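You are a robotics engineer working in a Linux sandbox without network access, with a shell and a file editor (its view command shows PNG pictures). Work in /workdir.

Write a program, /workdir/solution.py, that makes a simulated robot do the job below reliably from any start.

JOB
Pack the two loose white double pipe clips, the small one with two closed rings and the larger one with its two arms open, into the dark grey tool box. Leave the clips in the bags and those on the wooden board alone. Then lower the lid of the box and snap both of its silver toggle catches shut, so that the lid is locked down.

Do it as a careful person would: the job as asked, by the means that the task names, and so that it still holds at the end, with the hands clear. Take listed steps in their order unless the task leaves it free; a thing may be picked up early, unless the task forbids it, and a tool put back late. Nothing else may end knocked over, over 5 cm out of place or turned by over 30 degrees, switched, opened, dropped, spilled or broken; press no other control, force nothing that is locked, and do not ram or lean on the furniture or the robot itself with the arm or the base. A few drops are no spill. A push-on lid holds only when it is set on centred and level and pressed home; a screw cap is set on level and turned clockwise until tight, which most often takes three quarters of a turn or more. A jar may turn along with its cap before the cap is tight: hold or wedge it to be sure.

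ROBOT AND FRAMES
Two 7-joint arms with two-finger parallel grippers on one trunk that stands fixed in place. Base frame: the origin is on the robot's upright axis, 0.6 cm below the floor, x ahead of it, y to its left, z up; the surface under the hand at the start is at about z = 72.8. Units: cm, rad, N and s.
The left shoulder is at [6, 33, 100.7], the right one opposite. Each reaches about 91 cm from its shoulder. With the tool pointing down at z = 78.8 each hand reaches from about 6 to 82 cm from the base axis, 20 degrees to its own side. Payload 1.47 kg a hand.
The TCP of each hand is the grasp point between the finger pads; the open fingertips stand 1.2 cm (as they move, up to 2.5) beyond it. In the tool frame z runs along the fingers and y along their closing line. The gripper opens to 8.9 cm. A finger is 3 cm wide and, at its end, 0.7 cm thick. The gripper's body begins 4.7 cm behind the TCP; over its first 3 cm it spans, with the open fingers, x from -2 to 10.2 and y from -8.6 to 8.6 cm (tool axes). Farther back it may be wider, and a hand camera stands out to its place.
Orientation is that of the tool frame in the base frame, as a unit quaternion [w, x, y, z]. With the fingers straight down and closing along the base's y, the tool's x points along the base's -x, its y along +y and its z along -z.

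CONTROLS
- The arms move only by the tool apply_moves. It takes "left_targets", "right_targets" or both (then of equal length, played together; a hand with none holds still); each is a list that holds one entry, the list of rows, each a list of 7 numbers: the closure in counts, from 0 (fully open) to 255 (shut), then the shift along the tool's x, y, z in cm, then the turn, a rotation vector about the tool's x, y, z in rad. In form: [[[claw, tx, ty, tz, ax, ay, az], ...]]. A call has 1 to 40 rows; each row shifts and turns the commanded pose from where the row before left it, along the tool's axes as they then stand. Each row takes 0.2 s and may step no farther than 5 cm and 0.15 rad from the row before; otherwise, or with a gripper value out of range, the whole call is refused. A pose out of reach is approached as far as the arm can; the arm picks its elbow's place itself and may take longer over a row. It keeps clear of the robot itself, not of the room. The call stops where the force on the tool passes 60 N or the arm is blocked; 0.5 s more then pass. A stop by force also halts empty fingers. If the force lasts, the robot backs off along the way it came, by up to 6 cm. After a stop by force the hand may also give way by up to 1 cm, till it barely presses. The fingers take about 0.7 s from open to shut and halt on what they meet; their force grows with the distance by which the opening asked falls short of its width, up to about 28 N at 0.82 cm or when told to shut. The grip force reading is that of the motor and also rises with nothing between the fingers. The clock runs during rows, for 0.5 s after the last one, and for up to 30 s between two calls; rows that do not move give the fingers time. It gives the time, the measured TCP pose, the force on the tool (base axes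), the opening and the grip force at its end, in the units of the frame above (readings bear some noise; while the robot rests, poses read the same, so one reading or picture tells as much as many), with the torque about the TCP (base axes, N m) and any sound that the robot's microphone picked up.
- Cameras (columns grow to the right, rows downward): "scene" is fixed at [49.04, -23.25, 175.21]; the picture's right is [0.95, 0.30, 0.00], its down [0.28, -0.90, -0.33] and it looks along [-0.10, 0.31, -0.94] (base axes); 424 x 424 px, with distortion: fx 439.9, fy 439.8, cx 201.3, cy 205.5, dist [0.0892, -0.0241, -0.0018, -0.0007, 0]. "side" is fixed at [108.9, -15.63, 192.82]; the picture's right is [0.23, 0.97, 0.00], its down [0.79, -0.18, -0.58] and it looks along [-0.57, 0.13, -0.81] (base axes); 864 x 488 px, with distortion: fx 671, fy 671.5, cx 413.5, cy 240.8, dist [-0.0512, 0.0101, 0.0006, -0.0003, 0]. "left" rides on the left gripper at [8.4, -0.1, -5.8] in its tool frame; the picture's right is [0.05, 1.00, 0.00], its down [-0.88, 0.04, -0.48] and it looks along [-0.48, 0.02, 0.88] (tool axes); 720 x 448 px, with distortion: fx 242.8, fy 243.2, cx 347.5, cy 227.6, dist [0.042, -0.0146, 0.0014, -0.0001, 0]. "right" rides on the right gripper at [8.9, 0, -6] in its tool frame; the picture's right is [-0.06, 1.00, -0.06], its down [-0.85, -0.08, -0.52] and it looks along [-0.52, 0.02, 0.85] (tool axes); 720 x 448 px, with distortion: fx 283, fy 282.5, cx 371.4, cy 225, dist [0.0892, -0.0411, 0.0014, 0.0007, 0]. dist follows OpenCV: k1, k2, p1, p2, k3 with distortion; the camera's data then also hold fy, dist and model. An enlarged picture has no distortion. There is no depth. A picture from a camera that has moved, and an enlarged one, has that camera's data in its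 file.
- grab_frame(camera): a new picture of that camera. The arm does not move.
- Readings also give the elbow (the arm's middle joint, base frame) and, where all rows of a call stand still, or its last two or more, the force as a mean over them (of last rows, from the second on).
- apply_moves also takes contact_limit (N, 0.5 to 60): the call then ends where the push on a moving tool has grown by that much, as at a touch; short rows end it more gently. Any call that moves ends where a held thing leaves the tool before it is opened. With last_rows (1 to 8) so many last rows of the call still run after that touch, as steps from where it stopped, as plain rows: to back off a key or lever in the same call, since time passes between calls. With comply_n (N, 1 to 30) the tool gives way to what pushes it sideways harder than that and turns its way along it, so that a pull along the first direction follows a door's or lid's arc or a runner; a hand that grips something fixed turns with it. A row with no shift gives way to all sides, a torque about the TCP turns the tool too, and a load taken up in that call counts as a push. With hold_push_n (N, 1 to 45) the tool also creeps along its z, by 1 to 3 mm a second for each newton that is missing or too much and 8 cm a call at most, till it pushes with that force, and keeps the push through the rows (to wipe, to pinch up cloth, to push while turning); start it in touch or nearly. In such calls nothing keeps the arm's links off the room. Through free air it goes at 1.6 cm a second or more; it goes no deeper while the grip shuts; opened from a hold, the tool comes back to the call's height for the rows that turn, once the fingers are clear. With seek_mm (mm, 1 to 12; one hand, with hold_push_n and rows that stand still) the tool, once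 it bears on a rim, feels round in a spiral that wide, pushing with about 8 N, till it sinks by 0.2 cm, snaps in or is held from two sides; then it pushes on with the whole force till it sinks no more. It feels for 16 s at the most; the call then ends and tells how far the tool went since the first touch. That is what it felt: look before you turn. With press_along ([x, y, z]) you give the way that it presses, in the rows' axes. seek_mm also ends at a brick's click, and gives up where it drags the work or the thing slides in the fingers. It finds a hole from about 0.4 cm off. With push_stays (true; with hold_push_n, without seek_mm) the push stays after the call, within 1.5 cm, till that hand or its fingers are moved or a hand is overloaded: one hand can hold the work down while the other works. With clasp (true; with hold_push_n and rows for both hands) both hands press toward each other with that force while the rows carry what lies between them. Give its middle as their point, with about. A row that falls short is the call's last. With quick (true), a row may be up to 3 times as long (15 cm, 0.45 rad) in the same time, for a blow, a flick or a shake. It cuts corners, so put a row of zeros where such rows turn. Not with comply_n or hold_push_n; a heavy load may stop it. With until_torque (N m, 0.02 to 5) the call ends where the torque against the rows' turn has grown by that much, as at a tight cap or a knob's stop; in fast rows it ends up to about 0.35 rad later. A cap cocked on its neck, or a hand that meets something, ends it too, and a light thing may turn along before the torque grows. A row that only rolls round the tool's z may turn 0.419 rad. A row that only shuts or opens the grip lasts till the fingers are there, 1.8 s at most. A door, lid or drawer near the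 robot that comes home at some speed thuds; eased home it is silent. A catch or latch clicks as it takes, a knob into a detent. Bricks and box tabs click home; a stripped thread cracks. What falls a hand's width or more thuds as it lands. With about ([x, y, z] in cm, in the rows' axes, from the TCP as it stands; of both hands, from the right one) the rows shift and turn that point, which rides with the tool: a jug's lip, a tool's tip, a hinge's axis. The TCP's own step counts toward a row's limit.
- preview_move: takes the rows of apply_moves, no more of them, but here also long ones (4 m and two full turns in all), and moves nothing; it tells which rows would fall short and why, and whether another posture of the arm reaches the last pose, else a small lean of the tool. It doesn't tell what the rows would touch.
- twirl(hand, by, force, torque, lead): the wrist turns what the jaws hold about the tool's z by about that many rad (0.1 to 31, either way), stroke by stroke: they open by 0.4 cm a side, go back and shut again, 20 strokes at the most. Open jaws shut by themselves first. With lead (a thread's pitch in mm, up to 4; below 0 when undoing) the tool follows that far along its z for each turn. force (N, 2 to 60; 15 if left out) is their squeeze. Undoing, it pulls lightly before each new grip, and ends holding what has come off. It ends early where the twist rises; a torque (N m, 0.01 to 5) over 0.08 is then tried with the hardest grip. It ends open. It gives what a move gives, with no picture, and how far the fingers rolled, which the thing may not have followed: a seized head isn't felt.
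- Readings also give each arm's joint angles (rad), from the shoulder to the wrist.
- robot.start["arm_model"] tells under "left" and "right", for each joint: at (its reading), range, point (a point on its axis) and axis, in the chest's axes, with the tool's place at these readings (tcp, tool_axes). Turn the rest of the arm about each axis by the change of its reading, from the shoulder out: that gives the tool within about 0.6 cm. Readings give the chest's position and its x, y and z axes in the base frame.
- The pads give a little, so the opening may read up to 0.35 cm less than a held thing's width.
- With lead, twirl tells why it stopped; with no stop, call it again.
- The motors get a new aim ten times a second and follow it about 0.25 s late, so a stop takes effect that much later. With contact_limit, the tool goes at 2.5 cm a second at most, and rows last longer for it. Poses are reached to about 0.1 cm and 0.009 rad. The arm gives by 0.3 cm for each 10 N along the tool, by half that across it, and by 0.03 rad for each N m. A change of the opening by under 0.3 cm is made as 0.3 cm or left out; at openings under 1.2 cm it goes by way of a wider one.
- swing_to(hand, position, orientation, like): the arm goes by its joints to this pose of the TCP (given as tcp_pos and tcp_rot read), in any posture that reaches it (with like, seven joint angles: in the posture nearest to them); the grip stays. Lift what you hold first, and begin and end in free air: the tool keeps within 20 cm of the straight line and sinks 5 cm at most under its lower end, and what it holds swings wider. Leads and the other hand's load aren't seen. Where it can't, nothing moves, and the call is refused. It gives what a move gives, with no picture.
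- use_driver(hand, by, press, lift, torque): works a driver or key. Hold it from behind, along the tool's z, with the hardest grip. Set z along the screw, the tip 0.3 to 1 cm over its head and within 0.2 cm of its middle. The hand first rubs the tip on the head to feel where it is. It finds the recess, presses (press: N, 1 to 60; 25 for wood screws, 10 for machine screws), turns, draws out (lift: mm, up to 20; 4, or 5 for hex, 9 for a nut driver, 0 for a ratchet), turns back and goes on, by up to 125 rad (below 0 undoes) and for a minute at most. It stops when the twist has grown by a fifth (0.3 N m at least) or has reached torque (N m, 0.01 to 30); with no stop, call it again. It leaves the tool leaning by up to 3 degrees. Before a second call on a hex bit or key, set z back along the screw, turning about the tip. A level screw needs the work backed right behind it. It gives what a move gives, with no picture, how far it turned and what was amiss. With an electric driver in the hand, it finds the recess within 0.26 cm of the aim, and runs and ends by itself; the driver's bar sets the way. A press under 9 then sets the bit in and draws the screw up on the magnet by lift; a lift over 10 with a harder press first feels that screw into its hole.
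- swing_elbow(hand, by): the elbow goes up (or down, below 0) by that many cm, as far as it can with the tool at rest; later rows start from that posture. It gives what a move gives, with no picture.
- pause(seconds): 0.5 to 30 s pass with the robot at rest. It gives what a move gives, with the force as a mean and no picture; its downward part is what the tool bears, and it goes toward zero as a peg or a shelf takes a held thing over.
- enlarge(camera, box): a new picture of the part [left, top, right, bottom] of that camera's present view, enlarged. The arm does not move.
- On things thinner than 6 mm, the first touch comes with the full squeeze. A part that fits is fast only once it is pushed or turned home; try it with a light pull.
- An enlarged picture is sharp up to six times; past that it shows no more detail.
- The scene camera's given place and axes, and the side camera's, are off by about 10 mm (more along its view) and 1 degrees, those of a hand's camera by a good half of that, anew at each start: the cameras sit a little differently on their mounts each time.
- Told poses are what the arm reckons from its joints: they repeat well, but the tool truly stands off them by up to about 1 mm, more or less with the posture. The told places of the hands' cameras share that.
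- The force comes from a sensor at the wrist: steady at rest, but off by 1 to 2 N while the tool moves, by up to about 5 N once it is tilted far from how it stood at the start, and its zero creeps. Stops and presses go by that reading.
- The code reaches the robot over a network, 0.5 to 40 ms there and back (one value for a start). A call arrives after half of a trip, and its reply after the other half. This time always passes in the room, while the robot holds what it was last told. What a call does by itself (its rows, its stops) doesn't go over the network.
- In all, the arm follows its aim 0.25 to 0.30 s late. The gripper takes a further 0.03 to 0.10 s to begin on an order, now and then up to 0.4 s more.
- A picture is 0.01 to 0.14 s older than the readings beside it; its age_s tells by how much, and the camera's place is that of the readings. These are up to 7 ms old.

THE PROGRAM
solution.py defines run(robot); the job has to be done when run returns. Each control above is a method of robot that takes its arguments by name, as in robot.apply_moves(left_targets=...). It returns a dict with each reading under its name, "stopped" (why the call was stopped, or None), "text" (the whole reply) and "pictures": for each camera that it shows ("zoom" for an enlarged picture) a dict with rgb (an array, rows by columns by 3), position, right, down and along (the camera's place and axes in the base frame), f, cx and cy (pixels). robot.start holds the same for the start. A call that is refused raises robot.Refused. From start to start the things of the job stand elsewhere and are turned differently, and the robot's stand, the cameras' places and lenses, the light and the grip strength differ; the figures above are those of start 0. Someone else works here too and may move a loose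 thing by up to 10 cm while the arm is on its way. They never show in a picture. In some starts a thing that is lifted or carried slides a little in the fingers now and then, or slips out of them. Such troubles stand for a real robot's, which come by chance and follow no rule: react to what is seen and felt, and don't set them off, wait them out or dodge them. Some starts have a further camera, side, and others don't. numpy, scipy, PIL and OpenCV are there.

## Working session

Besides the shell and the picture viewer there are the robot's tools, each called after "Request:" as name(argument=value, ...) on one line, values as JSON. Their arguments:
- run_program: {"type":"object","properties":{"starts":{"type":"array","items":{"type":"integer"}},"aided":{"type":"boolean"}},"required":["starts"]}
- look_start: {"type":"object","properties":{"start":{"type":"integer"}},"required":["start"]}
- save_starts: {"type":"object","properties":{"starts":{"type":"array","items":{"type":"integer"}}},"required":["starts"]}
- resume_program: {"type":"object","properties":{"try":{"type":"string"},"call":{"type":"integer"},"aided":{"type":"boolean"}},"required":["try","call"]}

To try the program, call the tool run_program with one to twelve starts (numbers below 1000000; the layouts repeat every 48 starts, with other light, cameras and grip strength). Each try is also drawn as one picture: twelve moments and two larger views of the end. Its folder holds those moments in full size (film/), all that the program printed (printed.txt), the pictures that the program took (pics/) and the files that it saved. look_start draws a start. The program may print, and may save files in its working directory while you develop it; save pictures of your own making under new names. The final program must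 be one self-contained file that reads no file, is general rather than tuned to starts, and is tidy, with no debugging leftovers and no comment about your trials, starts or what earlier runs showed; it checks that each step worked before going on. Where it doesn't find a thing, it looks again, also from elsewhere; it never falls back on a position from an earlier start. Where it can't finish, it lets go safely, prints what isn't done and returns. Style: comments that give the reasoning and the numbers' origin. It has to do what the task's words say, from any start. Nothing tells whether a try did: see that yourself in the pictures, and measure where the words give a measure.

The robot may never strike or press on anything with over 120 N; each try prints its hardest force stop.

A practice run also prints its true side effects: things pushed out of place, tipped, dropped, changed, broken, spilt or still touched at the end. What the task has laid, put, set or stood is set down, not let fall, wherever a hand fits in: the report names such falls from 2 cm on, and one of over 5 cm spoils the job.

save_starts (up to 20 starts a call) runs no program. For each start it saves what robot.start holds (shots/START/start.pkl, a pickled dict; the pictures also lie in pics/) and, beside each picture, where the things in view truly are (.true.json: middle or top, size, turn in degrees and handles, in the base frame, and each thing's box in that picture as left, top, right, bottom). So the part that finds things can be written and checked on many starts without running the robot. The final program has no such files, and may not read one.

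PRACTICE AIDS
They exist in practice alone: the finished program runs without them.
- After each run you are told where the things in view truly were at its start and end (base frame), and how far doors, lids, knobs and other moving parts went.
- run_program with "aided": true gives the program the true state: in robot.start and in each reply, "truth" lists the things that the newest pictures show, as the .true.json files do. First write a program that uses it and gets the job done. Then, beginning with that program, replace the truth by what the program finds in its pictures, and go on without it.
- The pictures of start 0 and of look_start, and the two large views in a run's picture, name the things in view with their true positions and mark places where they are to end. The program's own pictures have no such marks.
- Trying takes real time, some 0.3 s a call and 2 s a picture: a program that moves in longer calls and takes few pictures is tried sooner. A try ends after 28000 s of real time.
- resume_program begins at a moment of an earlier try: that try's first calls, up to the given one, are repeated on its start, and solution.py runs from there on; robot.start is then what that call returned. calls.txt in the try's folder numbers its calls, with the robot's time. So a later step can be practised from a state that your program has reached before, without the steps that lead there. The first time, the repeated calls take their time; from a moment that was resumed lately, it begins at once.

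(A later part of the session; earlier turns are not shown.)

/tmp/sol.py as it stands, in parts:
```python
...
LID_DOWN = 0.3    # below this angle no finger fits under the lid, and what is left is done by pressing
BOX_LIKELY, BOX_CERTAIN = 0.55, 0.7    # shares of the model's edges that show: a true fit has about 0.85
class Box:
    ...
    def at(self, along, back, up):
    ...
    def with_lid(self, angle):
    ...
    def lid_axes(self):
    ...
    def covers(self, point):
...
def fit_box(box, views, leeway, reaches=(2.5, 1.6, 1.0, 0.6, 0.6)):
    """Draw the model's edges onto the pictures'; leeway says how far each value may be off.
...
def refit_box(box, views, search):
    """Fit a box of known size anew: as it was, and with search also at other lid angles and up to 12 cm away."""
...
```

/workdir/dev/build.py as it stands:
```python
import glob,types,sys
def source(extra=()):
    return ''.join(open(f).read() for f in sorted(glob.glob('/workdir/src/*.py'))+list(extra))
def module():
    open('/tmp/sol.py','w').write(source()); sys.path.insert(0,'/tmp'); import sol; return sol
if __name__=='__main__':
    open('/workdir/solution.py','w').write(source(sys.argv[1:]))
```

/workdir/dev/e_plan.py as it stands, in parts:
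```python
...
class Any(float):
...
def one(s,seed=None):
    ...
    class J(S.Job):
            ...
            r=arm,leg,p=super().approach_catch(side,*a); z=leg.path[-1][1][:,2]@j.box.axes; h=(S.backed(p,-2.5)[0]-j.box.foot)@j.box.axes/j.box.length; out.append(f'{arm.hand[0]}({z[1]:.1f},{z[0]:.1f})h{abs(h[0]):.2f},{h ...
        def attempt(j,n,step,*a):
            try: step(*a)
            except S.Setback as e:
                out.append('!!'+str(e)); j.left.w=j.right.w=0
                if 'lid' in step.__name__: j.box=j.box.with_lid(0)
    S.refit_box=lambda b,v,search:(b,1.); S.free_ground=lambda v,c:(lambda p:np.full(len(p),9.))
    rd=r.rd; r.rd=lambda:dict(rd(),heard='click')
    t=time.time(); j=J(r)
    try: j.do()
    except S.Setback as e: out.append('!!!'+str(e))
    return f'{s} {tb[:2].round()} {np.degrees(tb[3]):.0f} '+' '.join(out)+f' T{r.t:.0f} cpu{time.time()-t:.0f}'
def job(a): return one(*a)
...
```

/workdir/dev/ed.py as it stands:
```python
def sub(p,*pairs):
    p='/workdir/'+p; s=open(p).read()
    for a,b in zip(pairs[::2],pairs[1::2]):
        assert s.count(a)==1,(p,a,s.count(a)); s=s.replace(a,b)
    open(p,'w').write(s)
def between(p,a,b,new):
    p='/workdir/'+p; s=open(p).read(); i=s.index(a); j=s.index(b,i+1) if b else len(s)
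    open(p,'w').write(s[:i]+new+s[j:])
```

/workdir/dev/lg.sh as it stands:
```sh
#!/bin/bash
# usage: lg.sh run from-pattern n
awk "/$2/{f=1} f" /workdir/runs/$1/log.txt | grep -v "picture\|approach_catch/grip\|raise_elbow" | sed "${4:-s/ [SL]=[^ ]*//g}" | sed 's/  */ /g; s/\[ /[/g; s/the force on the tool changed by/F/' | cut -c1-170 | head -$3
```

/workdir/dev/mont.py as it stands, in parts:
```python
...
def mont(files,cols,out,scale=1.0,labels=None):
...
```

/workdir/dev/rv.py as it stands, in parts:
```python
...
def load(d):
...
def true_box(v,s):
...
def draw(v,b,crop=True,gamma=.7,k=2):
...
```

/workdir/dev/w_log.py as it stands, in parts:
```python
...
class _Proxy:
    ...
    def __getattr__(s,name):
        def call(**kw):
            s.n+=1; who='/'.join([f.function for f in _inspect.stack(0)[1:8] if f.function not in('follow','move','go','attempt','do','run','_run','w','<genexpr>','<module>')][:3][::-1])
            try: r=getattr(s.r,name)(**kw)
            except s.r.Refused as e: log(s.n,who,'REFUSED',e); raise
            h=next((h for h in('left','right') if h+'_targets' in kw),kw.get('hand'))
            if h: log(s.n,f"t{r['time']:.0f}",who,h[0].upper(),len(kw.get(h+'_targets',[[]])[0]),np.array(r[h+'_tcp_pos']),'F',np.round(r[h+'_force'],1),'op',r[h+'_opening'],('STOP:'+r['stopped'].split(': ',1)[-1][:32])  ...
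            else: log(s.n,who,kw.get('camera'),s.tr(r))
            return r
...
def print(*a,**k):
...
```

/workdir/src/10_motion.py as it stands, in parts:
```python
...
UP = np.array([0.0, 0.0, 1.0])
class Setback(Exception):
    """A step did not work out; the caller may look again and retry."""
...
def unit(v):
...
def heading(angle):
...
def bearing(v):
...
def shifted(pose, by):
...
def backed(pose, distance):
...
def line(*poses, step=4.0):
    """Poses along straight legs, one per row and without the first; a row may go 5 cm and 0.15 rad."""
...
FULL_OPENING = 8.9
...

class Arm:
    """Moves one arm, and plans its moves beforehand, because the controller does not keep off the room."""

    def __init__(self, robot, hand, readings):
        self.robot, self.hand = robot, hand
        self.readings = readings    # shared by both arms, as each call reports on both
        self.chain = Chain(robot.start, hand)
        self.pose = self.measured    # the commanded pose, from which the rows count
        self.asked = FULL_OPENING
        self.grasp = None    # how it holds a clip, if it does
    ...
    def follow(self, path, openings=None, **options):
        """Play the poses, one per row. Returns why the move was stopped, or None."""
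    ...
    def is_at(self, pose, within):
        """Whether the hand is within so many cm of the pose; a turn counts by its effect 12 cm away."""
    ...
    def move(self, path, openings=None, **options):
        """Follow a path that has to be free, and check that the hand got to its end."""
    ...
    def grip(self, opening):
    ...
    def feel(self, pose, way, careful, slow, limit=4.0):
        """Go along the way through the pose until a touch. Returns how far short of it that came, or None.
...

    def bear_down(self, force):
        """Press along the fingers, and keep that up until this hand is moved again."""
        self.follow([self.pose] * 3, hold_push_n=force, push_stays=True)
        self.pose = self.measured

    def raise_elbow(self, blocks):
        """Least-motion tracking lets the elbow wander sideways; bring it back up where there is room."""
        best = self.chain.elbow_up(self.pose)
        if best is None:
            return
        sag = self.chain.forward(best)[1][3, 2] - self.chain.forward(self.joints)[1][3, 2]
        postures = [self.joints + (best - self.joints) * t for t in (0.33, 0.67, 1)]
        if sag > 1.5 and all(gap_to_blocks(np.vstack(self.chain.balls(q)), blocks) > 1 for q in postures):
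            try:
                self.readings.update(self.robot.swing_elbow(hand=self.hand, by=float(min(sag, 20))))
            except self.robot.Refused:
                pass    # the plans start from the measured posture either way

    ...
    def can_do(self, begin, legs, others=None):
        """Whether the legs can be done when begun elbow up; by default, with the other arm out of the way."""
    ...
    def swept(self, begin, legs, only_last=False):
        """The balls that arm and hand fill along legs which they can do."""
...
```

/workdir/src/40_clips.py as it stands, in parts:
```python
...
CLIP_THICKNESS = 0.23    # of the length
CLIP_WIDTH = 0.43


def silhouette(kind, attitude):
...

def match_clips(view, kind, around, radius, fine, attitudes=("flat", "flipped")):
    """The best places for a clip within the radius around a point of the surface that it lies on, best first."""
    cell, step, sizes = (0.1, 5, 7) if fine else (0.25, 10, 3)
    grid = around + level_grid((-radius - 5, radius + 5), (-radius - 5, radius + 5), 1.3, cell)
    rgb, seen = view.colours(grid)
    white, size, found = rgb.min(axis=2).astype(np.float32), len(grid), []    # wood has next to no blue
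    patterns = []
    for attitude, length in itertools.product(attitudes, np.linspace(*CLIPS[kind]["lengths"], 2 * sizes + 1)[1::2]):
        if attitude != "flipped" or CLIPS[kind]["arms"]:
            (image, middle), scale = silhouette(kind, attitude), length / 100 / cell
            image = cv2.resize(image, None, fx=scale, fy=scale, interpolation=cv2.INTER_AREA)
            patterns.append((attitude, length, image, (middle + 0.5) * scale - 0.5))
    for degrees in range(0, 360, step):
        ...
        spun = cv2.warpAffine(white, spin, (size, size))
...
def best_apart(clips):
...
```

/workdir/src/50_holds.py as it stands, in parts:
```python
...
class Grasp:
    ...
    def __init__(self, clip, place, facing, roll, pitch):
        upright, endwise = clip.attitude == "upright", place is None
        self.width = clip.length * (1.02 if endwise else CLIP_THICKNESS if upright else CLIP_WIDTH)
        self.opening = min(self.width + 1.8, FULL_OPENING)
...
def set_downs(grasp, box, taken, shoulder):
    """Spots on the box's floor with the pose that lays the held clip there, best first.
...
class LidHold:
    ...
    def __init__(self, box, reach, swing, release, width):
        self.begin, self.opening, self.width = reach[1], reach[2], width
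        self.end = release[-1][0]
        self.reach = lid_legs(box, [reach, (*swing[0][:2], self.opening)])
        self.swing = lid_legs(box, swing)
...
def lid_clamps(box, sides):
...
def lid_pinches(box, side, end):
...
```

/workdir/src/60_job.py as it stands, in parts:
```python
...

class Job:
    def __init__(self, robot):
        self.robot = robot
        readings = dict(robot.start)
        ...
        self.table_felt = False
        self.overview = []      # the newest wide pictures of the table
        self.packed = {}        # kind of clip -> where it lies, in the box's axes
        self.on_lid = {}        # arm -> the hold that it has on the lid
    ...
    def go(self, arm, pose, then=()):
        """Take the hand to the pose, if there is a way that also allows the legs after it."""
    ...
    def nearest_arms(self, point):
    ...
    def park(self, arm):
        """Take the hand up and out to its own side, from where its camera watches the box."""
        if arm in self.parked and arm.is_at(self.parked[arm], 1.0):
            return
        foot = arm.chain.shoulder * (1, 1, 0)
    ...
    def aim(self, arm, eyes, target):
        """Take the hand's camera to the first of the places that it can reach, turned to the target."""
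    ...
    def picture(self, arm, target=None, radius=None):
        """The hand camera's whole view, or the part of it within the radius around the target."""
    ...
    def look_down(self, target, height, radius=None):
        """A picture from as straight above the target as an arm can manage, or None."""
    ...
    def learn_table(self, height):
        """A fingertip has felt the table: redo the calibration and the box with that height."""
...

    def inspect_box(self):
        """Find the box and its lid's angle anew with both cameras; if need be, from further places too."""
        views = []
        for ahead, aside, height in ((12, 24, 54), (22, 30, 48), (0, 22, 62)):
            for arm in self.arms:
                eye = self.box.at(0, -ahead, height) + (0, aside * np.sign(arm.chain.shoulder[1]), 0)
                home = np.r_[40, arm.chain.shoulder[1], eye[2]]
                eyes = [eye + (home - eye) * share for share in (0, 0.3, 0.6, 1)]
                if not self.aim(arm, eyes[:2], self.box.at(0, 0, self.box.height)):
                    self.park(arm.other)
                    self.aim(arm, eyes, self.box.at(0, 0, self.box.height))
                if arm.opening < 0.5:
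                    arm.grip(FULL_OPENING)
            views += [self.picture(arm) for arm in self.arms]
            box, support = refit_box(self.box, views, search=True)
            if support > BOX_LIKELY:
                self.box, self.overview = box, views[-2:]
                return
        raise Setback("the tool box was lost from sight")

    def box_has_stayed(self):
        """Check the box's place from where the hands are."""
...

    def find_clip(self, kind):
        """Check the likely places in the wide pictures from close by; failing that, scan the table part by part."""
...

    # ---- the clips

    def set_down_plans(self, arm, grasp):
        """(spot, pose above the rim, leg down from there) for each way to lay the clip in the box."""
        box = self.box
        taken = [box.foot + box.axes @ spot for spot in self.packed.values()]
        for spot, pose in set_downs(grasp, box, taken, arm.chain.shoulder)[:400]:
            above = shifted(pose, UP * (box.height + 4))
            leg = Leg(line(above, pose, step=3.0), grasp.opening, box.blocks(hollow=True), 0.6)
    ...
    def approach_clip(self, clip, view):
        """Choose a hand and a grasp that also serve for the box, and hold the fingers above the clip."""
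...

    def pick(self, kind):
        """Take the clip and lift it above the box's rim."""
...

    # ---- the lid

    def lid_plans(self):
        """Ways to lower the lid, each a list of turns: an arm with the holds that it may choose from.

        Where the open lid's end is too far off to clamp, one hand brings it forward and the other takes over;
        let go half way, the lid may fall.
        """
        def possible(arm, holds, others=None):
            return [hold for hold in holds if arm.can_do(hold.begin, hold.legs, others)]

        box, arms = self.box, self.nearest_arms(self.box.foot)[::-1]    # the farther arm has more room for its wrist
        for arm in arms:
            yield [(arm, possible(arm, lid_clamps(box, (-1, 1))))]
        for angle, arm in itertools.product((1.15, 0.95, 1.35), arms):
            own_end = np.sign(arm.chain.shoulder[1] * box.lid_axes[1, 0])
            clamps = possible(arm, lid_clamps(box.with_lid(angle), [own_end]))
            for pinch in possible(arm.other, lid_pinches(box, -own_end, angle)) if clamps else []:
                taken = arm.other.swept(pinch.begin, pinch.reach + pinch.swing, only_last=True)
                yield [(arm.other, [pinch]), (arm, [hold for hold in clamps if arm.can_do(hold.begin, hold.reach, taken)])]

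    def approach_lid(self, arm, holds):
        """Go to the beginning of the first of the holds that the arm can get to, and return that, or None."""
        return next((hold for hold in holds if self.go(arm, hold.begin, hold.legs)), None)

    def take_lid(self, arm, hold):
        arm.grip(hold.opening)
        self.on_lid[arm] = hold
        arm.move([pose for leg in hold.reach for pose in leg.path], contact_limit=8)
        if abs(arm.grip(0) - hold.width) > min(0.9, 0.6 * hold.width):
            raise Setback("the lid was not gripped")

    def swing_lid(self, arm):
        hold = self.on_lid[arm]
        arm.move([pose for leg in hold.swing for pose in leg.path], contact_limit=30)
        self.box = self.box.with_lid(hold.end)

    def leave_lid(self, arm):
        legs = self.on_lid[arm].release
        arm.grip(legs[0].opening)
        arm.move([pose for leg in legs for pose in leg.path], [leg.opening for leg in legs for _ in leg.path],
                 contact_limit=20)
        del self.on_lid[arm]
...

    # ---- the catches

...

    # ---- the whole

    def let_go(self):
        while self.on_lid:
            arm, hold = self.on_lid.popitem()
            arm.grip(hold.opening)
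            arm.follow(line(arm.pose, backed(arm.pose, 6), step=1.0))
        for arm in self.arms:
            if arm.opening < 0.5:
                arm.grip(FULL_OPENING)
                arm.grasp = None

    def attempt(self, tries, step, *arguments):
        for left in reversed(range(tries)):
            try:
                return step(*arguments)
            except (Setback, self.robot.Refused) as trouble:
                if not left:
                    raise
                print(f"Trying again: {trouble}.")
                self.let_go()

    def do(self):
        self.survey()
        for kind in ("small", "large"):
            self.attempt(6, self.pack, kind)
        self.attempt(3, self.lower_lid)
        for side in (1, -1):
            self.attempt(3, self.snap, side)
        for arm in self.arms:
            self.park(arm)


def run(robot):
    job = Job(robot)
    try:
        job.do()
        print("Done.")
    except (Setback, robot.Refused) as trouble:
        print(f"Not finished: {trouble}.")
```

View /workdir/runs/013_start27/film.png

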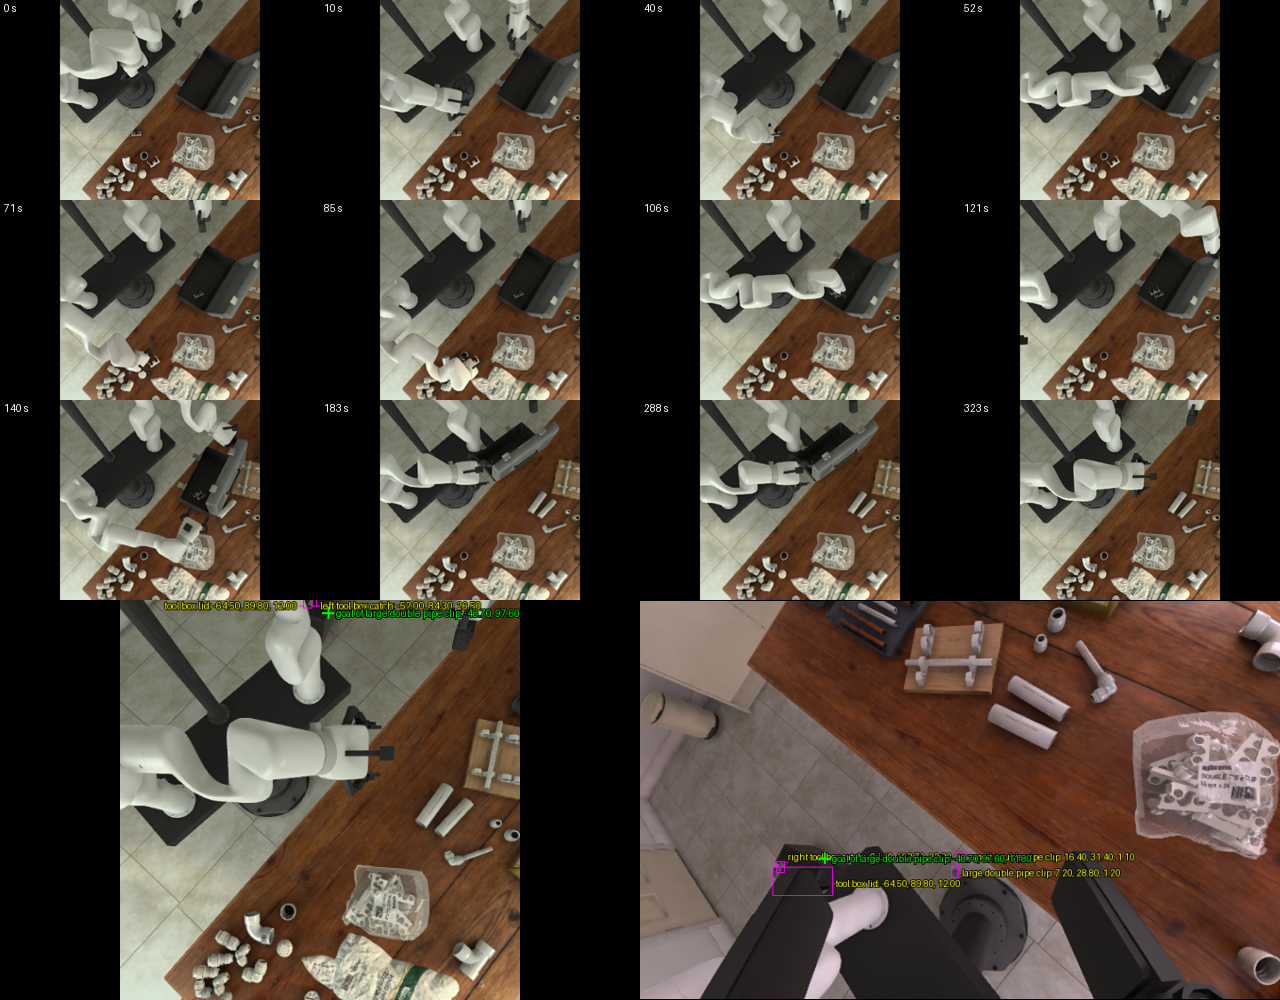

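```bash
cd /workdir && grep -B5 -A3 "##  Trying" runs/013_start3/log.txt | sed 's/  */ /g' | cut -c1-170; for s in 23 34; do echo; echo == $s; dev/lg.sh 013_start$s 'approach_catch z' 200 | grep "snap [LR]\|> \|bear\|##"; done
```

```text
100 t206 approach_catch/park/aim L 5 [ 34.42 40.45 125.98] F [-0.7 -0.7 0.4] op 8.87 
101 t207 approach_catch/park/raise_elbow L 0 [ 34.42 40.36 125.98] F [-0.6 -0.7 0.2] op 8.87 
102 t208 snap/approach_catch/grip L 1 [ 34.42 40.37 125.98] F [-0.5 -0.7 0.4] op 0.0 
103 t210 snap/approach_catch/grip R 1 [ 30.22 -17.07 122.94] F [0.3 0.7 0.9] op 0.0 
104 t217 snap/approach_catch R 31 [23.11 15.57 94. ] F [0.1 0.1 0.5] op 0.0 
## Trying again: the right hand did not get to its aim (it fell short).
105 t218 let_go/grip L 1 [ 34.42 40.37 125.98] F [-0.4 -0.8 0.5] op 8.87 
106 t220 let_go/grip R 1 [23.15 15.58 94.06] F [0.2 0. 0.6] op 8.87 
107 t221 snap/inspect_box/aim L 5 [ 31.19 23.65 123.8 ] F [-0.7 -1.1 0. ] op 8.87 

== 23
 > approach_catch z [0. 0.64 -0.76] holder [0.28 0.13 0.5 ] z [0. 0. -1.] (1.1s)
 > feel -0.11 (0.0s)
82 t211 snap/bear_down L 3 [54.3 0.48 101.07] F [-5.5 6.5 27.4] op 0.0 
83 t218 snap R 27 [33.16 0.99 95.38] F [-8.3 -1.2 -0.3] op 0.0 B=49.4,12.9,-90.0,0 cr=2.5
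84 t219 snap R 1 [33.38 0.99 95.42] F [-9.1 -1.7 -0.3] op 0.0 HEARD:click cr=0.6
85 t220 snap R 2 [27.8 1.16 97.6 ] F [1.2 0.1 -0.6] op 0.0 cr=0.0
86 t221 snap L 2 [54.35 0.42 105.53] F [-0.1 0.1 -0.2] op 0.0 
 > refit_box [49.01 12.81 -0.44 44.12 13.7 -0.72] z79.06 sup 0.72 (0.1s)
 > approach_catch z [-0.25 0.52 -0.81] holder [-0.28 0.1 0.51] z [0.07 0.44 -0.89] (2.0s)
 > feel -0.11 (0.0s)
99 t249 snap/bear_down L 3 [54.44 25.16 101.48] F [-9.8 2.3 20.4] op 0.0 B=49.6,12.9,-91.0,0
100 t258 snap R 27 [34.06 25.17 95.84] F [0.6 0. -0.3] op 0.0 B=50.1,12.9,-92.0,0 cl=79.6
101 t258 snap R 1 [34.32 25.16 95.76] F [0.6 0.7 -0.5] op 0.0 cl=79.7
102 t259 snap R 1 [34.45 25.12 95.83] F [0.9 0.5 -0.5] op 0.0 
103 t260 snap R 1 [34.71 25.14 95.8 ] F [1. 0.4 -0.7] op 0.0 
104 t260 snap R 1 [34.92 25.14 95.83] F [0.9 0.7 -0.4] op 0.0 
105 t261 snap R 1 [35.08 25.07 95.85] F [0.8 0.4 -0.6] op 0.0 
106 t262 snap R 1 [35.33 25.09 95.81] F [0.2 0.7 0. ] op 0.0 
107 t263 snap R 1 [35.45 25.13 95.84] F [0.8 0.5 0.2] op 0.0 
108 t264 snap R 1 [35.68 25.15 95.89] F [0.5 0.3 -0.8] op 0.0 
109 t264 snap R 1 [35.92 25.13 95.82] F [0.6 0.5 -0.4] op 0.0 
110 t265 snap R 2 [29.87 25.21 97.85] F [1.1 0.5 -0.8] op 0.0 B=50.2,12.9,-92.0,0 cl=79.8
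111 t266 snap L 2 [54.43 25.21 105.78] F [0.2 1. -0.7] op 0.0 
## Trying again: a catch did not click.
 > refit_box [49.57 12.85 -3.9 44.15 13.71 -0.64] z79.06 sup 0.65 (33.5s)
 > approach_catch z [-0.45 0.52 -0.73] holder [-0.28 0.13 0.5 ] z [0. 0. -1.] (1.5s)
 > feel -0.13 (0.0s)
125 t323 snap/bear_down L 3 [56.17 24.76 101.08] F [-11.1 3.1 27.7] op 0.0 
126 t330 snap R 26 [34.78 25.92 95.76] F [-6.2 0.4 -3.9] op 0.0 B=50.4,12.9,-93.0,0 cl=2.7
127 t331 snap R 1 [34.8 25.92 95.77] F [-7.4 0.3 -3.8] op 0.0 cl=2.6
128 t332 snap R 1 [35.03 25.96 95.82] F [-7.4 0.9 -3.3] op 0.0 cl=1.0
129 t332 snap R 1 [35.11 25.99 95.82] F [-8.6 0. -2.7] op 0.0 B=50.5,12.9,-93.0,0 cl=0.7
130 t333 snap R 1 [35.28 26.04 95.82] F [-10.2 0.3 -2.7] op 0.0 HEARD:click cl=0.4
131 t335 snap R 2 [30.21 26.15 98. ] F [0.6 0.8 -1. ] op 0.0 cl=0.0
132 t336 snap L 2 [56.19 24.86 105.44] F [0.5 0.3 -0.5] op 0.0 
## Done.

== 34
 > approach_catch z [-0. -0. -1.] holder [0.26 0.15 0.5 ] z [0.36 -0.27 -0.89] (0.6s)
 > feel 0.09 (0.0s)
79 t181 snap/bear_down R 3 [45.79 13.2 92.66] F [-2.9 -5.6 23.6] op 0.0 B=50.6,2.7,85.0,0
80 t188 snap L 26 [64.67 12.22 88.09] F [0.1 -0.4 0.3] op 0.0 STOP:F HEARD:click B=50.5,3.9,85.0,0 cr=0.0
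81 t189 snap L 2 [70.62 11.98 89.93] F [-0.2 0.1 -0.1] op 0.0 B=50.7,3.9,85.0,0
82 t191 snap R 2 [45.86 12.81 96.91] F [0.4 0.3 0.1] op 0.0 B=50.7,3.0,86.0,0
 > refit_box [50.68 3.03 175.71 38.41 11.57 0.22] z73.35 sup 0.78 (0.1s)
 > approach_catch z [0. 0. -1.] holder [-0.26 0.15 0.5 ] z [-0.3 -0.33 -0.89] (0.4s)
 > feel -0.0 (0.0s)
95 t221 snap/bear_down L 3 [44.95 -6.91 92.6 ] F [-6.9 6.6 28.7] op 0.0 B=51.1,2.5,87.0,0
96 t224 snap R 27 [67.42 -9.5 84.55] F [2. 1.1 0.5] op 0.0 STOP:F B=51.2,2.0,87.0,0 cl=62.4
97 t226 snap R 2 [73.27 -9.9 86.4 ] F [0.1 0.4 0.1] op 0.0 cl=62.5
98 t227 snap L 2 [44.06 -6.76 97.67] F [-0.2 0. 0. ] op 0.0 B=51.1,2.2,87.0,0
## Trying again: a catch did not click.
 > refit_box [51.12 2.2 176.83 38.4 11.58 0.33] z73.35 sup 0.81 (0.1s)
 > approach_catch z [0. 0. -1.] holder [-0.26 0.15 0.5 ] z [-0.31 -0.33 -0.89] (0.4s)
 > feel 0.01 (0.0s)
111 t254 snap/bear_down L 3 [45.45 -8.22 92.61] F [-6. 5.9 26.9] op 0.0 B=51.6,1.6,88.0,0 cl=62.6
112 t261 snap R 26 [64.82 -9.83 87.61] F [3.4 0.6 -1.8] op 0.0 STOP:F HEARD:click B=51.8,1.0,88.0,0 cl=0.1
113 t263 snap R 2 [70.73 -10.11 89.53] F [0.1 0.4 0.2] op 0.0 cl=0.0
114 t264 snap L 2 [44.9 -7.73 97.46] F [0.3 0.5 -0.3] op 0.0 B=51.3,1.5,87.0,0
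## Done.
```

```bash
cd /workdir && python3 - <<'E'
import sys; sys.path.insert(0,'dev')
from ed import *
between('src/10_motion.py','    def bear_down(','    def raise_elbow(','''    def bear_down(self, force):
        """Press down, and keep that up until this hand is moved again.

        Giving way, the arm also pushes outward, so the press leans a little toward its shoulder.
        """
        p, R = self.pose
        way = unit(-UP - 0.1 * heading(bearing(p - self.chain.shoulder)))
        self.follow([self.pose] * 5, hold_push_n=force, push_stays=True, press_along=(way @ R).tolist())

''')
between('src/60_job.py','    def inspect_box(','    def box_has_stayed(','''    def inspect_box(self):
        """Find the box and its lid's angle anew with both cameras; if need be, from further places too."""
        views, free = [], [arm for arm in self.arms if arm not in self.on_lid]
        for ahead, aside, height in ((12, 24, 54), (22, 30, 48), (0, 22, 62)):
            for arm in free:
                eye = self.box.at(0, -ahead, height) + (0, aside * np.sign(arm.chain.shoulder[1]), 0)
                home = np.r_[40, arm.chain.shoulder[1], eye[2]]
                eyes = [eye + (home - eye) * share for share in (0, 0.3, 0.6, 1)]
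                if not self.aim(arm, eyes[:2], self.box.at(0, 0, self.box.height)):
                    self.park(arm.other)
                    self.aim(arm, eyes, self.box.at(0, 0, self.box.height))
                if arm.opening < EMPTY:
                    arm.grip(FULL_OPENING)    # shut fingers hide more of the view
            views += [self.picture(arm) for arm in self.arms]
            box, support = refit_box(self.box, views, search=True)
            if support > BOX_LIKELY:
                self.box = box
                return
        raise Setback("the tool box was lost from sight")

''')
sub('src/60_job.py','''        if arm in self.parked and arm.is_at(self.parked[arm], 1.0):
''','''        if arm in self.on_lid or arm in self.parked and arm.is_at(self.parked[arm], 1.0):
''','''the job

class Job:''','''the job
EMPTY = 0.5    # shut fingers that read less hold no clip, which is over 1.2 cm thick any way round


class Job:''','''        self.overview = []      # the newest wide pictures of the table
''','''        self.overview = []      # the first wide pictures of the table
        self.lost_at = {}       # kind of clip -> where it was missed or slipped
''')
between('src/60_job.py','    def find_clip(','    # ---- the clips','''    def wide_views(self, kind):
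        """Sets of pictures in which to seek a clip: where it was last known first, then the table part by part."""
        parts = [(52, -28), (52, 0), self.box.foot[:2], (45, -48), (66, -30), (52, 28), (52, 52)]
        if kind in self.lost_at:
            parts.insert(0, self.lost_at[kind][:2])
        else:
            yield self.overview
        for part in parts:
            view = self.look_down(np.r_[part, self.box.table], 46)
            if view:
                yield [view]

    def find_clip(self, kind):
        """Check the likely places in the wide pictures from close by. Returns the clip and the close picture."""
        box, checked, best = self.box, self.packed_spots(), None
        for number, views in enumerate(self.wide_views(kind)):
            # A standing clip looks like any short bar, so it is only considered once no lying one has turned up.
            attitudes = ATTITUDES[:2] if number < 2 else ATTITUDES
            hints = [hint for view in views
                     for hint in match_clips(view, kind, np.r_[view.eye[:2], box.table], 36, False, attitudes)]
            hints = [hint for hint in best_apart(hints)
                     if hint.score > 0.62 and all(np.linalg.norm(hint.middle - place) > 3 for place in checked)]
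            for hint in hints[:2]:
                place = np.r_[hint.middle[:2], box.floor if box.covers(hint.middle) else box.table]
                view = self.look_down(place, 28, 11)
                checked.append(hint.middle)
                if view:
                    clip = match_clips(view, kind, place, 8, True, attitudes)[0]
                    if clip.score > 0.72:    # other things reach 0.65, a clip on open ground 0.85
                        return clip, view
                    if clip.score > (best[0].score if best else 0.65):
                        best = clip, view
        if best is None:
            raise Setback(f"the {kind} clip was not found")
        return best

''')
sub('src/60_job.py','''    def set_down_plans(self, arm, grasp):
        """(spot, pose above the rim, leg down from there) for each way to lay the clip in the box."""
        box = self.box
        taken = [box.foot + box.axes @ spot for spot in self.packed.values()]
        for spot, pose in set_downs(grasp, box, taken, arm.chain.shoulder)[:400]:
''','''    def packed_spots(self):
        return [self.box.at(*spot) for spot in self.packed.values()]

    def set_down_plans(self, arm, grasp):
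        """(spot, pose above the rim, leg down from there) for each way to lay the clip in the box."""
        box = self.box
        for spot, pose in set_downs(grasp, box, self.packed_spots(), arm.chain.shoulder)[:400]:
''')
between('src/60_job.py','    def pick(self','    # ---- the lid','''    def pick(self, clip, view):
        """Take the clip and lift it above the box's rim. Returns the arm that has it."""
        kind = clip.kind
        arm, grasp = self.approach_clip(clip, view)
        above, self.lost_at[kind] = arm.pose, clip.middle
        try:
            # A last look, from as low as the fingers leave the clip in sight: it may have been moved meanwhile.
            arm.move(line(above, shifted(grasp.touching, UP * 9)))
            again = match_clips(self.picture(arm, clip.middle, 8), kind, clip.middle, 2, True, [clip.attitude])[0]
            moved = np.linalg.norm(again.middle - clip.middle) > 0.9 or abs(again.along @ clip.across) > 0.2
            if again.score < 0.5 or moved:
                raise Setback(f"the {kind} clip is no longer where it was")
            arm.grip(grasp.opening)
            higher = arm.feel(grasp.touching, -UP, 6.5, 1.0)
            if higher is None or higher > 1.0:
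                raise Setback(f"the fingers did not come down on the table beside the {kind} clip")
            arm.move(line(arm.pose, shifted(grasp.holding, UP * higher)))
            if not -1.0 < arm.grip(0) - grasp.width < 0.6:
                raise Setback(f"the {kind} clip was not gripped")
        except Setback:
            arm.grip(grasp.opening)
            arm.move(line(arm.pose, above))
            raise
        arm.grasp = grasp
        if not self.table_felt:
            self.learn_table(clip.middle[2] + higher)
        arm.move(line(arm.pose, above, step=2.5))
        return arm

    def lay_down(self, arm, pose):
        """From above the pose, lower the held clip until it touches, let go of it and come back up."""
        above = arm.pose
        higher = arm.feel(pose, -UP, 6.5, 1.5)
        if arm.opening < EMPTY or higher is None or higher > 2.5:    # a clip that has slid lands a little early
            arm.move(line(arm.pose, above))
            raise Setback("the clip did not come down where it should")
        arm.move(line(arm.pose, shifted(arm.pose, UP * 0.1)))
        arm.grip(arm.grasp.opening - 0.4)
        arm.grasp = None
        clear = shifted(arm.pose, UP * 2)
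        arm.move(line(arm.pose, clear, step=0.7) + line(clear, above))
        arm.grip(FULL_OPENING)

    def carry_to_box(self, arm):
        """Bring the held clip above a spot of the box's floor. Returns the spot and the pose that lays it there."""
        for _ in range(3):
            plans = self.set_down_plans(arm, arm.grasp)
            plan = next(((spot, leg.path[-1]) for spot, above, leg in plans if self.go(arm, above, [leg])), None)
            if plan and self.box_has_stayed():
                return plan
            if plan is None:
                self.inspect_box()
        raise Setback("the box is out of reach")

    def pack(self, kind):
        arm = next((arm for arm in self.arms if arm.grasp), None)
        if arm:
            self.inspect_box()    # the last attempt failed with the clip still in hand
        else:
            clip, view = self.find_clip(kind)
            if not self.box.covers(clip.middle):
                arm = self.pick(clip, view)
        if arm:
            spot, pose = self.carry_to_box(arm)
            self.lost_at[kind] = spot
            self.lay_down(arm, pose)
            clip = match_clips(self.picture(arm, spot, 9), kind, spot, 4, True, ATTITUDES)[0]
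            if clip.score < 0.5 or not self.box.covers(clip.middle):
                raise Setback(f"the {kind} clip is not seen in the box")
        self.packed[kind] = (clip.middle - self.box.foot) @ self.box.axes

''')
between('src/60_job.py','    def lid_plans(self','    # ---- the catches','''    def lid_plans(self):
        """Ways to begin lowering the lid: an arm, its holds, and the end at which the other hand takes over, if so.

        Where the open lid's end is too far off to clamp, one hand brings it forward and keeps hold of it until the
        other has it: let go half way, the lid falls.
        """
        def possible(arm, holds):
            return [hold for hold in holds if arm.can_do(hold.begin, hold.legs)]

        box, arms = self.box, self.nearest_arms(self.box.foot)[::-1]    # the farther arm has more room for its wrist
        for arm in arms:
            yield arm, possible(arm, lid_clamps(box, (-1, 1))), None
        for angle, arm in itertools.product((1.15, 0.95, 1.35), arms):
            own_end = np.sign(arm.chain.shoulder[1] * box.lid_axes[1, 0])
            clamps = possible(arm, lid_clamps(box.with_lid(angle), [own_end]))
            for pinch in possible(arm.other, lid_pinches(box, -own_end, angle)) if clamps else []:
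                taken = arm.other.swept(pinch.begin, pinch.reach + pinch.swing, only_last=True)
                if any(arm.can_do(clamp.begin, clamp.reach, taken) for clamp in clamps):
                    yield arm.other, [pinch], own_end

    def approach_lid(self, arm, holds):
        """Go to the beginning of the first of the holds that the arm can get to, and return that, or None."""
        if holds:
            self.park(arm.other)
        return next((hold for hold in holds if self.go(arm, hold.begin, hold.legs)), None)

    def take_lid(self, arm, hold):
        arm.grip(hold.opening)
        try:
            arm.move(poses_of(hold.reach), contact_limit=8)
            if abs(arm.grip(0) - hold.width) > min(0.9, 0.6 * hold.width):
                raise Setback("the lid was not gripped")
        except Setback:
            arm.grip(hold.opening)
            arm.move(line(arm.pose, hold.begin, step=1.5))
            raise
        self.on_lid[arm] = hold

    def swing_lid(self, arm):
        hold = self.on_lid[arm]
        arm.move(poses_of(hold.swing), contact_limit=30)
        self.box = self.box.with_lid(hold.end)

    def leave_lid(self, arm):
        legs = self.on_lid.pop(arm).release
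        arm.grip(legs[0].opening)
        if arm.follow(poses_of(legs), [leg.opening for leg in legs for _ in leg.path], contact_limit=20):
            arm.move(line(arm.pose, backed(arm.pose, 6), step=1.0))

    def put_lid_back(self, arm):
        """Give up a hold on the lid where it was taken, so that the lid neither falls nor catches the fingers."""
        hold = self.on_lid.pop(arm)
        path = poses_of(hold.reach)[-1:] + poses_of(hold.swing)
        nearest = np.argmin([np.linalg.norm(p - arm.pose[0]) for p, _ in path])
        arm.follow(line(arm.pose, *path[nearest::-1]), contact_limit=30)
        self.box = self.box.with_lid(hold.start)
        arm.grip(hold.opening)
        arm.follow(line(arm.pose, backed(arm.pose, 7), step=1.0))

    def lower_lid(self):
        self.inspect_box()
        if self.box.lid < LID_DOWN:
            return
        for arm, holds, other_end in self.lid_plans():
            hold = self.approach_lid(arm, holds)
            if hold:
                break
        else:
            raise Setback("the lid is out of reach")
        if not self.box_has_stayed():
            raise Setback("the box was moved")
        self.take_lid(arm, hold)
        self.swing_lid(arm)
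        if other_end:
            self.inspect_box()    # a pull at one end may have turned the box
            arm = arm.other
            hold = self.approach_lid(arm, lid_clamps(self.box, [other_end]))
            if hold is None:
                raise Setback("the second hand found no way to the lid")
            self.take_lid(arm, hold)
            self.leave_lid(arm.other)
            self.park(arm.other)
            self.swing_lid(arm)
        self.leave_lid(arm)

''')
between('src/60_job.py','    # ---- the whole',None,'''    # ---- the whole

    def regroup(self):
        """After a setback, leave the lid and open the hands that have no clip."""
        for arm in reversed(list(self.on_lid)):
            self.put_lid_back(arm)
        for arm in self.arms:
            if arm.grasp and arm.grip(0) < EMPTY:
                print(f"The {arm.grasp.kind} clip has slipped from the fingers.")
                self.lost_at[arm.grasp.kind], arm.grasp = arm.pose[0], None
            if not arm.grasp and arm.asked < FULL_OPENING:
                self.park(arm)
                arm.grip(FULL_OPENING)

    def give_up(self):
        """Lay a clip that is still in hand back where it was taken, and get the hands clear."""
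        self.regroup()
        for arm in self.arms:
            if arm.grasp and self.go(arm, shifted(arm.grasp.holding, UP * (self.box.height + 4))):
                self.lay_down(arm, arm.grasp.holding)
        self.clear_hands()

    def clear_hands(self):
        for arm in sorted(self.arms, key=lambda arm: -arm.pose[0][2]):
            self.park(arm)

    def attempt(self, tries, step, *arguments):
        """Do the step, beginning it anew after a setback. Returns whether it worked."""
        for number in range(tries):
            try:
                if number:
                    self.regroup()
                step(*arguments)
                return True
            except (Setback, self.robot.Refused) as trouble:
                print(f"Setback: {trouble}.")
        return False


def run(robot):
    job = Job(robot)
    steps = [("find the tool box", 2, job.survey),
             ("pack the small clip", 7, job.pack, "small"),
             ("pack the large clip", 7, job.pack, "large"),
             ("lower the lid", 4, job.lower_lid),
             ("snap the first catch shut", 4, job.snap, 1),
             ("snap the second catch shut", 4, job.snap, -1),
             ("take the hands away", 2, job.clear_hands)]
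    while steps and job.attempt(*steps[0][1:]):
        steps.pop(0)
    if steps:
        if job.box:
            job.attempt(2, job.give_up)
        print("Not done: " + "; ".join(step[0] for step in steps) + ".")
    else:
        print("Both clips are in the box, the lid is down and both catches have clicked shut.")
''')
sub('src/50_holds.py','''        self.end = release[-1][0]
''','''        self.start, self.end = box.lid, release[-1][0]
''','''        upright, endwise = clip.attitude == "upright", place is None
''','''        self.kind, upright, endwise = clip.kind, clip.attitude == "upright", place is None
''')
sub('src/10_motion.py','''class Arm:
''','''def poses_of(legs):
    return [pose for leg in legs for pose in leg.path]


class Arm:
''')
sub('src/40_clips.py','''CLIP_WIDTH = 0.43
''','''CLIP_WIDTH = 0.43
ATTITUDES = ("flat", "flipped", "upright")
''',', attitudes=("flat", "flipped")):',', attitudes):')
sub('dev/e_plan.py','''            try: step(*a)
            except S.Setback as e:
                out.append('!!'+str(e)); j.left.w=j.right.w=0
                if 'lid' in step.__name__: j.box=j.box.with_lid(0)
''','''            try: step(*a)
            except S.Setback as e:
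                out.append('!!'+str(e)); j.left.w=j.right.w=0; j.left.grasp=j.right.grasp=None; j.on_lid={}
                if 'lid' in step.__name__: j.box=j.box.with_lid(0)
            return True
''','''    t=time.time(); j=J(r)
    try: j.do()
    except S.Setback as e: out.append('!!!'+str(e))
''','''    t=time.time(); J0=S.Job; S.Job=J; S.print=lambda *a:None
    try: S.run(r)
    finally: S.Job=J0
''')
sub('dev/w_log.py',"('HEARD:'+str(r['heard'])) if r.get('heard') else '',","('HEARD:'+str(r['heard'])) if r.get('heard') else '',' | '.join(l for l in r['text'].splitlines() if any(w in l for w in ('short','reach','itself')))[:200],")
E
python3 dev/e_plan.py 0 27 30 | cut -c1-200; python3 dev/build.py dev/w_log.py
python3 - <<'E'
import sys; sys.path.insert(0,'/workdir/dev')
from rv import *
V=[v for v in load('013_start23') if 'snap' in v.who][2:6]
mont([draw(v,true_box(v,23)) for v in V],2,'/tmp/a.png')
E
```

```text
0 [52. 15.] 7 r0.0 r0.0 d10 r-clamp(-1.0,0.0,-1.0) l(0.6,-0.0)h0.28,0.1,0.0 r(0.6,-0.2)h0.28,0.1,0.0 T158 cpu5
27 [53. 37.] 14 r0.2 r0.6 d3 l-pinch(1.0,0.6,1.0,1.15) r-clamp(-1.0,0.0,-1.0) r(0.6,-0.0)h0.28,0.1,0.0 r(0.4,-0.5)h0.28,0.1,0.2 T166 cpu5
30 [60.  8.] 1 r0.0 r0.0 d12 r-pinch(-1.0,0.6,1.0,1.15) l-clamp(1.0,0.0,1.0) r(0.6,0.0)h0.28,0.1,0.5 r(0.6,0.0)h0.28,0.0,0.5 T156 cpu4
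```

View /tmp/a.png

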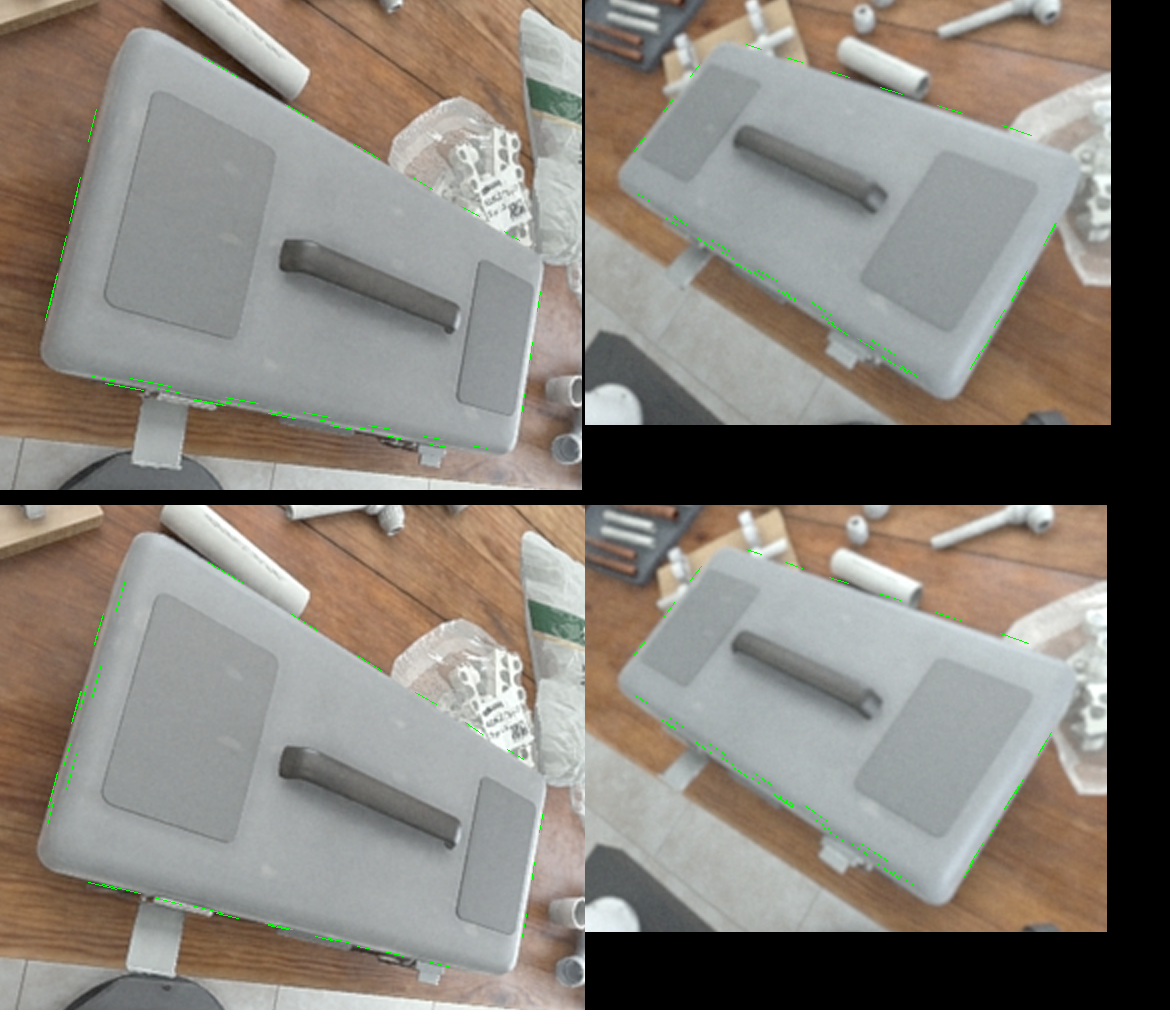

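```bash
cd /workdir && cat > dev/e_view.py <<'E'
import sys; sys.path.insert(0,'/workdir/dev')
from rv import *
for d in sys.argv[1:]:
    s=int(d.split('start')[1]); V=load(d); err={v.hand:v.camera.error for v in V}
    for h in ('left','right'):
        o=[]
        for v in V:
            if v.hand!=h or v.rgb.shape[1]==v.rgb.shape[0] or v.who[0] not in('survey','inspect_box'): continue
            v.place(err[h]); t=true_box(v,s); f,sup=S.fit_box(t,[v],(2,2,.1,.01,.01,.01)); e=f.foot-t.foot
            o.append(f'{v.n}:{e[0]:+.1f},{e[1]:+.1f}({sup*10:.0f})')
        print(d,h[0],err[h]*[1,1,1,57,57,57],*o[:8])
E
python3 dev/e_view.py 013_start23 013_start3 013_start19 013_start30 013_start34; grep "calibrate\|learn\|find_open" runs/013_start23/log.txt
```

```text
013_start23 l [ 0.23 -0.25  1.08 -0.68  0.78  0.02] 1:-0.1,-0.0(8) 5:+0.0,-0.1(9) 11:-0.2,-0.1(7) 58:+0.1,-0.1(10) 72:-0.4,-0.0(7) 91:-0.1,-0.1(8) 116:+0.0,-0.0(8)
013_start23 r [ 0.14  0.19  1.27 -0.13  0.2   0.24] 3:-0.3,+0.2(7) 7:-0.2,+0.1(7) 9:-0.2,+0.3(8) 59:-0.3,+0.1(8) 73:-0.6,-0.0(7) 92:-0.4,-0.2(8) 117:-0.5,-0.1(7)
013_start3 l [ 0.36 -0.   -0.87 -0.18  0.18  0.36] 1:+0.3,+0.1(8) 4:+0.0,-0.1(9) 10:+0.0,+0.1(9) 57:+0.0,-0.0(9) 71:+0.0,-0.1(8) 98:-0.3,-0.1(6) 109:-0.1,-0.1(7)
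013_start3 r [ 0.39  0.1  -0.44 -0.08  0.14  0.31] 2:+0.2,+0.0(9) 6:+0.0,+0.0(9) 8:+0.0,-0.1(9) 58:+0.0,+0.0(9) 72:-0.5,-0.0(8) 99:-0.2,-0.0(9) 110:-0.2,-0.0(9)
013_start19 l [ 0.31 -0.12  0.39 -0.19  0.16  0.5 ] 1:+0.0,-0.1(8) 4:-0.0,+0.0(9) 10:-0.1,+0.0(9) 57:+0.1,-0.0(8) 71:-0.1,-0.1(9) 90:-0.0,-0.1(9)
013_start19 r [-0.07 -0.03 -0.87 -0.94 -0.2  -0.42] 2:+0.0,+0.0(0) 6:-0.0,+0.0(9) 8:-0.1,-0.4(8) 58:+0.3,+0.1(9) 72:+0.1,-0.0(10) 91:+0.1,-0.1(9)
013_start30 l [ 0.58  0.31  0.15  0.1  -0.3  -0.02] 1:-0.0,+0.1(9) 4:+0.1,-0.0(9) 10:-0.0,+0.0(9) 28:-0.0,+0.3(9) 58:-0.1,+0.2(9) 72:-0.1,+0.2(9) 96:-0.6,+0.1(6) 118:-0.2,+0.1(8)
013_start30 r [-0.5   0.22 -0.07 -0.05 -0.05 -0.23] 2:-0.0,-0.0(9) 6:+0.0,+0.0(9) 8:+0.1,+0.0(8) 29:+0.1,+0.0(9) 59:+0.0,-0.0(8) 73:+0.0,-0.0(9) 97:-0.3,-0.4(7) 119:-0.1,-0.6(8)
013_start34 l [ 0.33  0.06 -0.23 -0.03  0.34  0.17] 1:-0.3,+0.2(9) 4:-0.1,+0.2(8) 10:-0.2,+0.2(10) 57:-0.2,-0.0(9) 71:+0.1,+0.1(9) 87:-0.0,+0.0(8) 103:+0.0,-0.0(8)
013_start34 r [ 0.41  0.08  0.04  0.36 -0.33 -0.38] 2:-0.2,+0.0(9) 6:-0.2,+0.2(9) 8:-0.2,-0.0(9) 58:-0.2,+0.1(8) 72:-0.0,+0.1(8) 88:+0.0,+0.0(8) 104:+0.0,-0.0(8)
   > calibrate 79.35812305536457 (2.7s)
   > find_open_box [ 49.39  12.88  -0.81  44.27  13.42 105.13] z79.36 sup 0.74 (4.3s)
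   > calibrate 79.01268032731625 (3.4s)
   > learn_table [ 49.29  12.92  -0.56  44.05  13.67 105.2 ] z79.06 sup 0.00 (3.5s)
```

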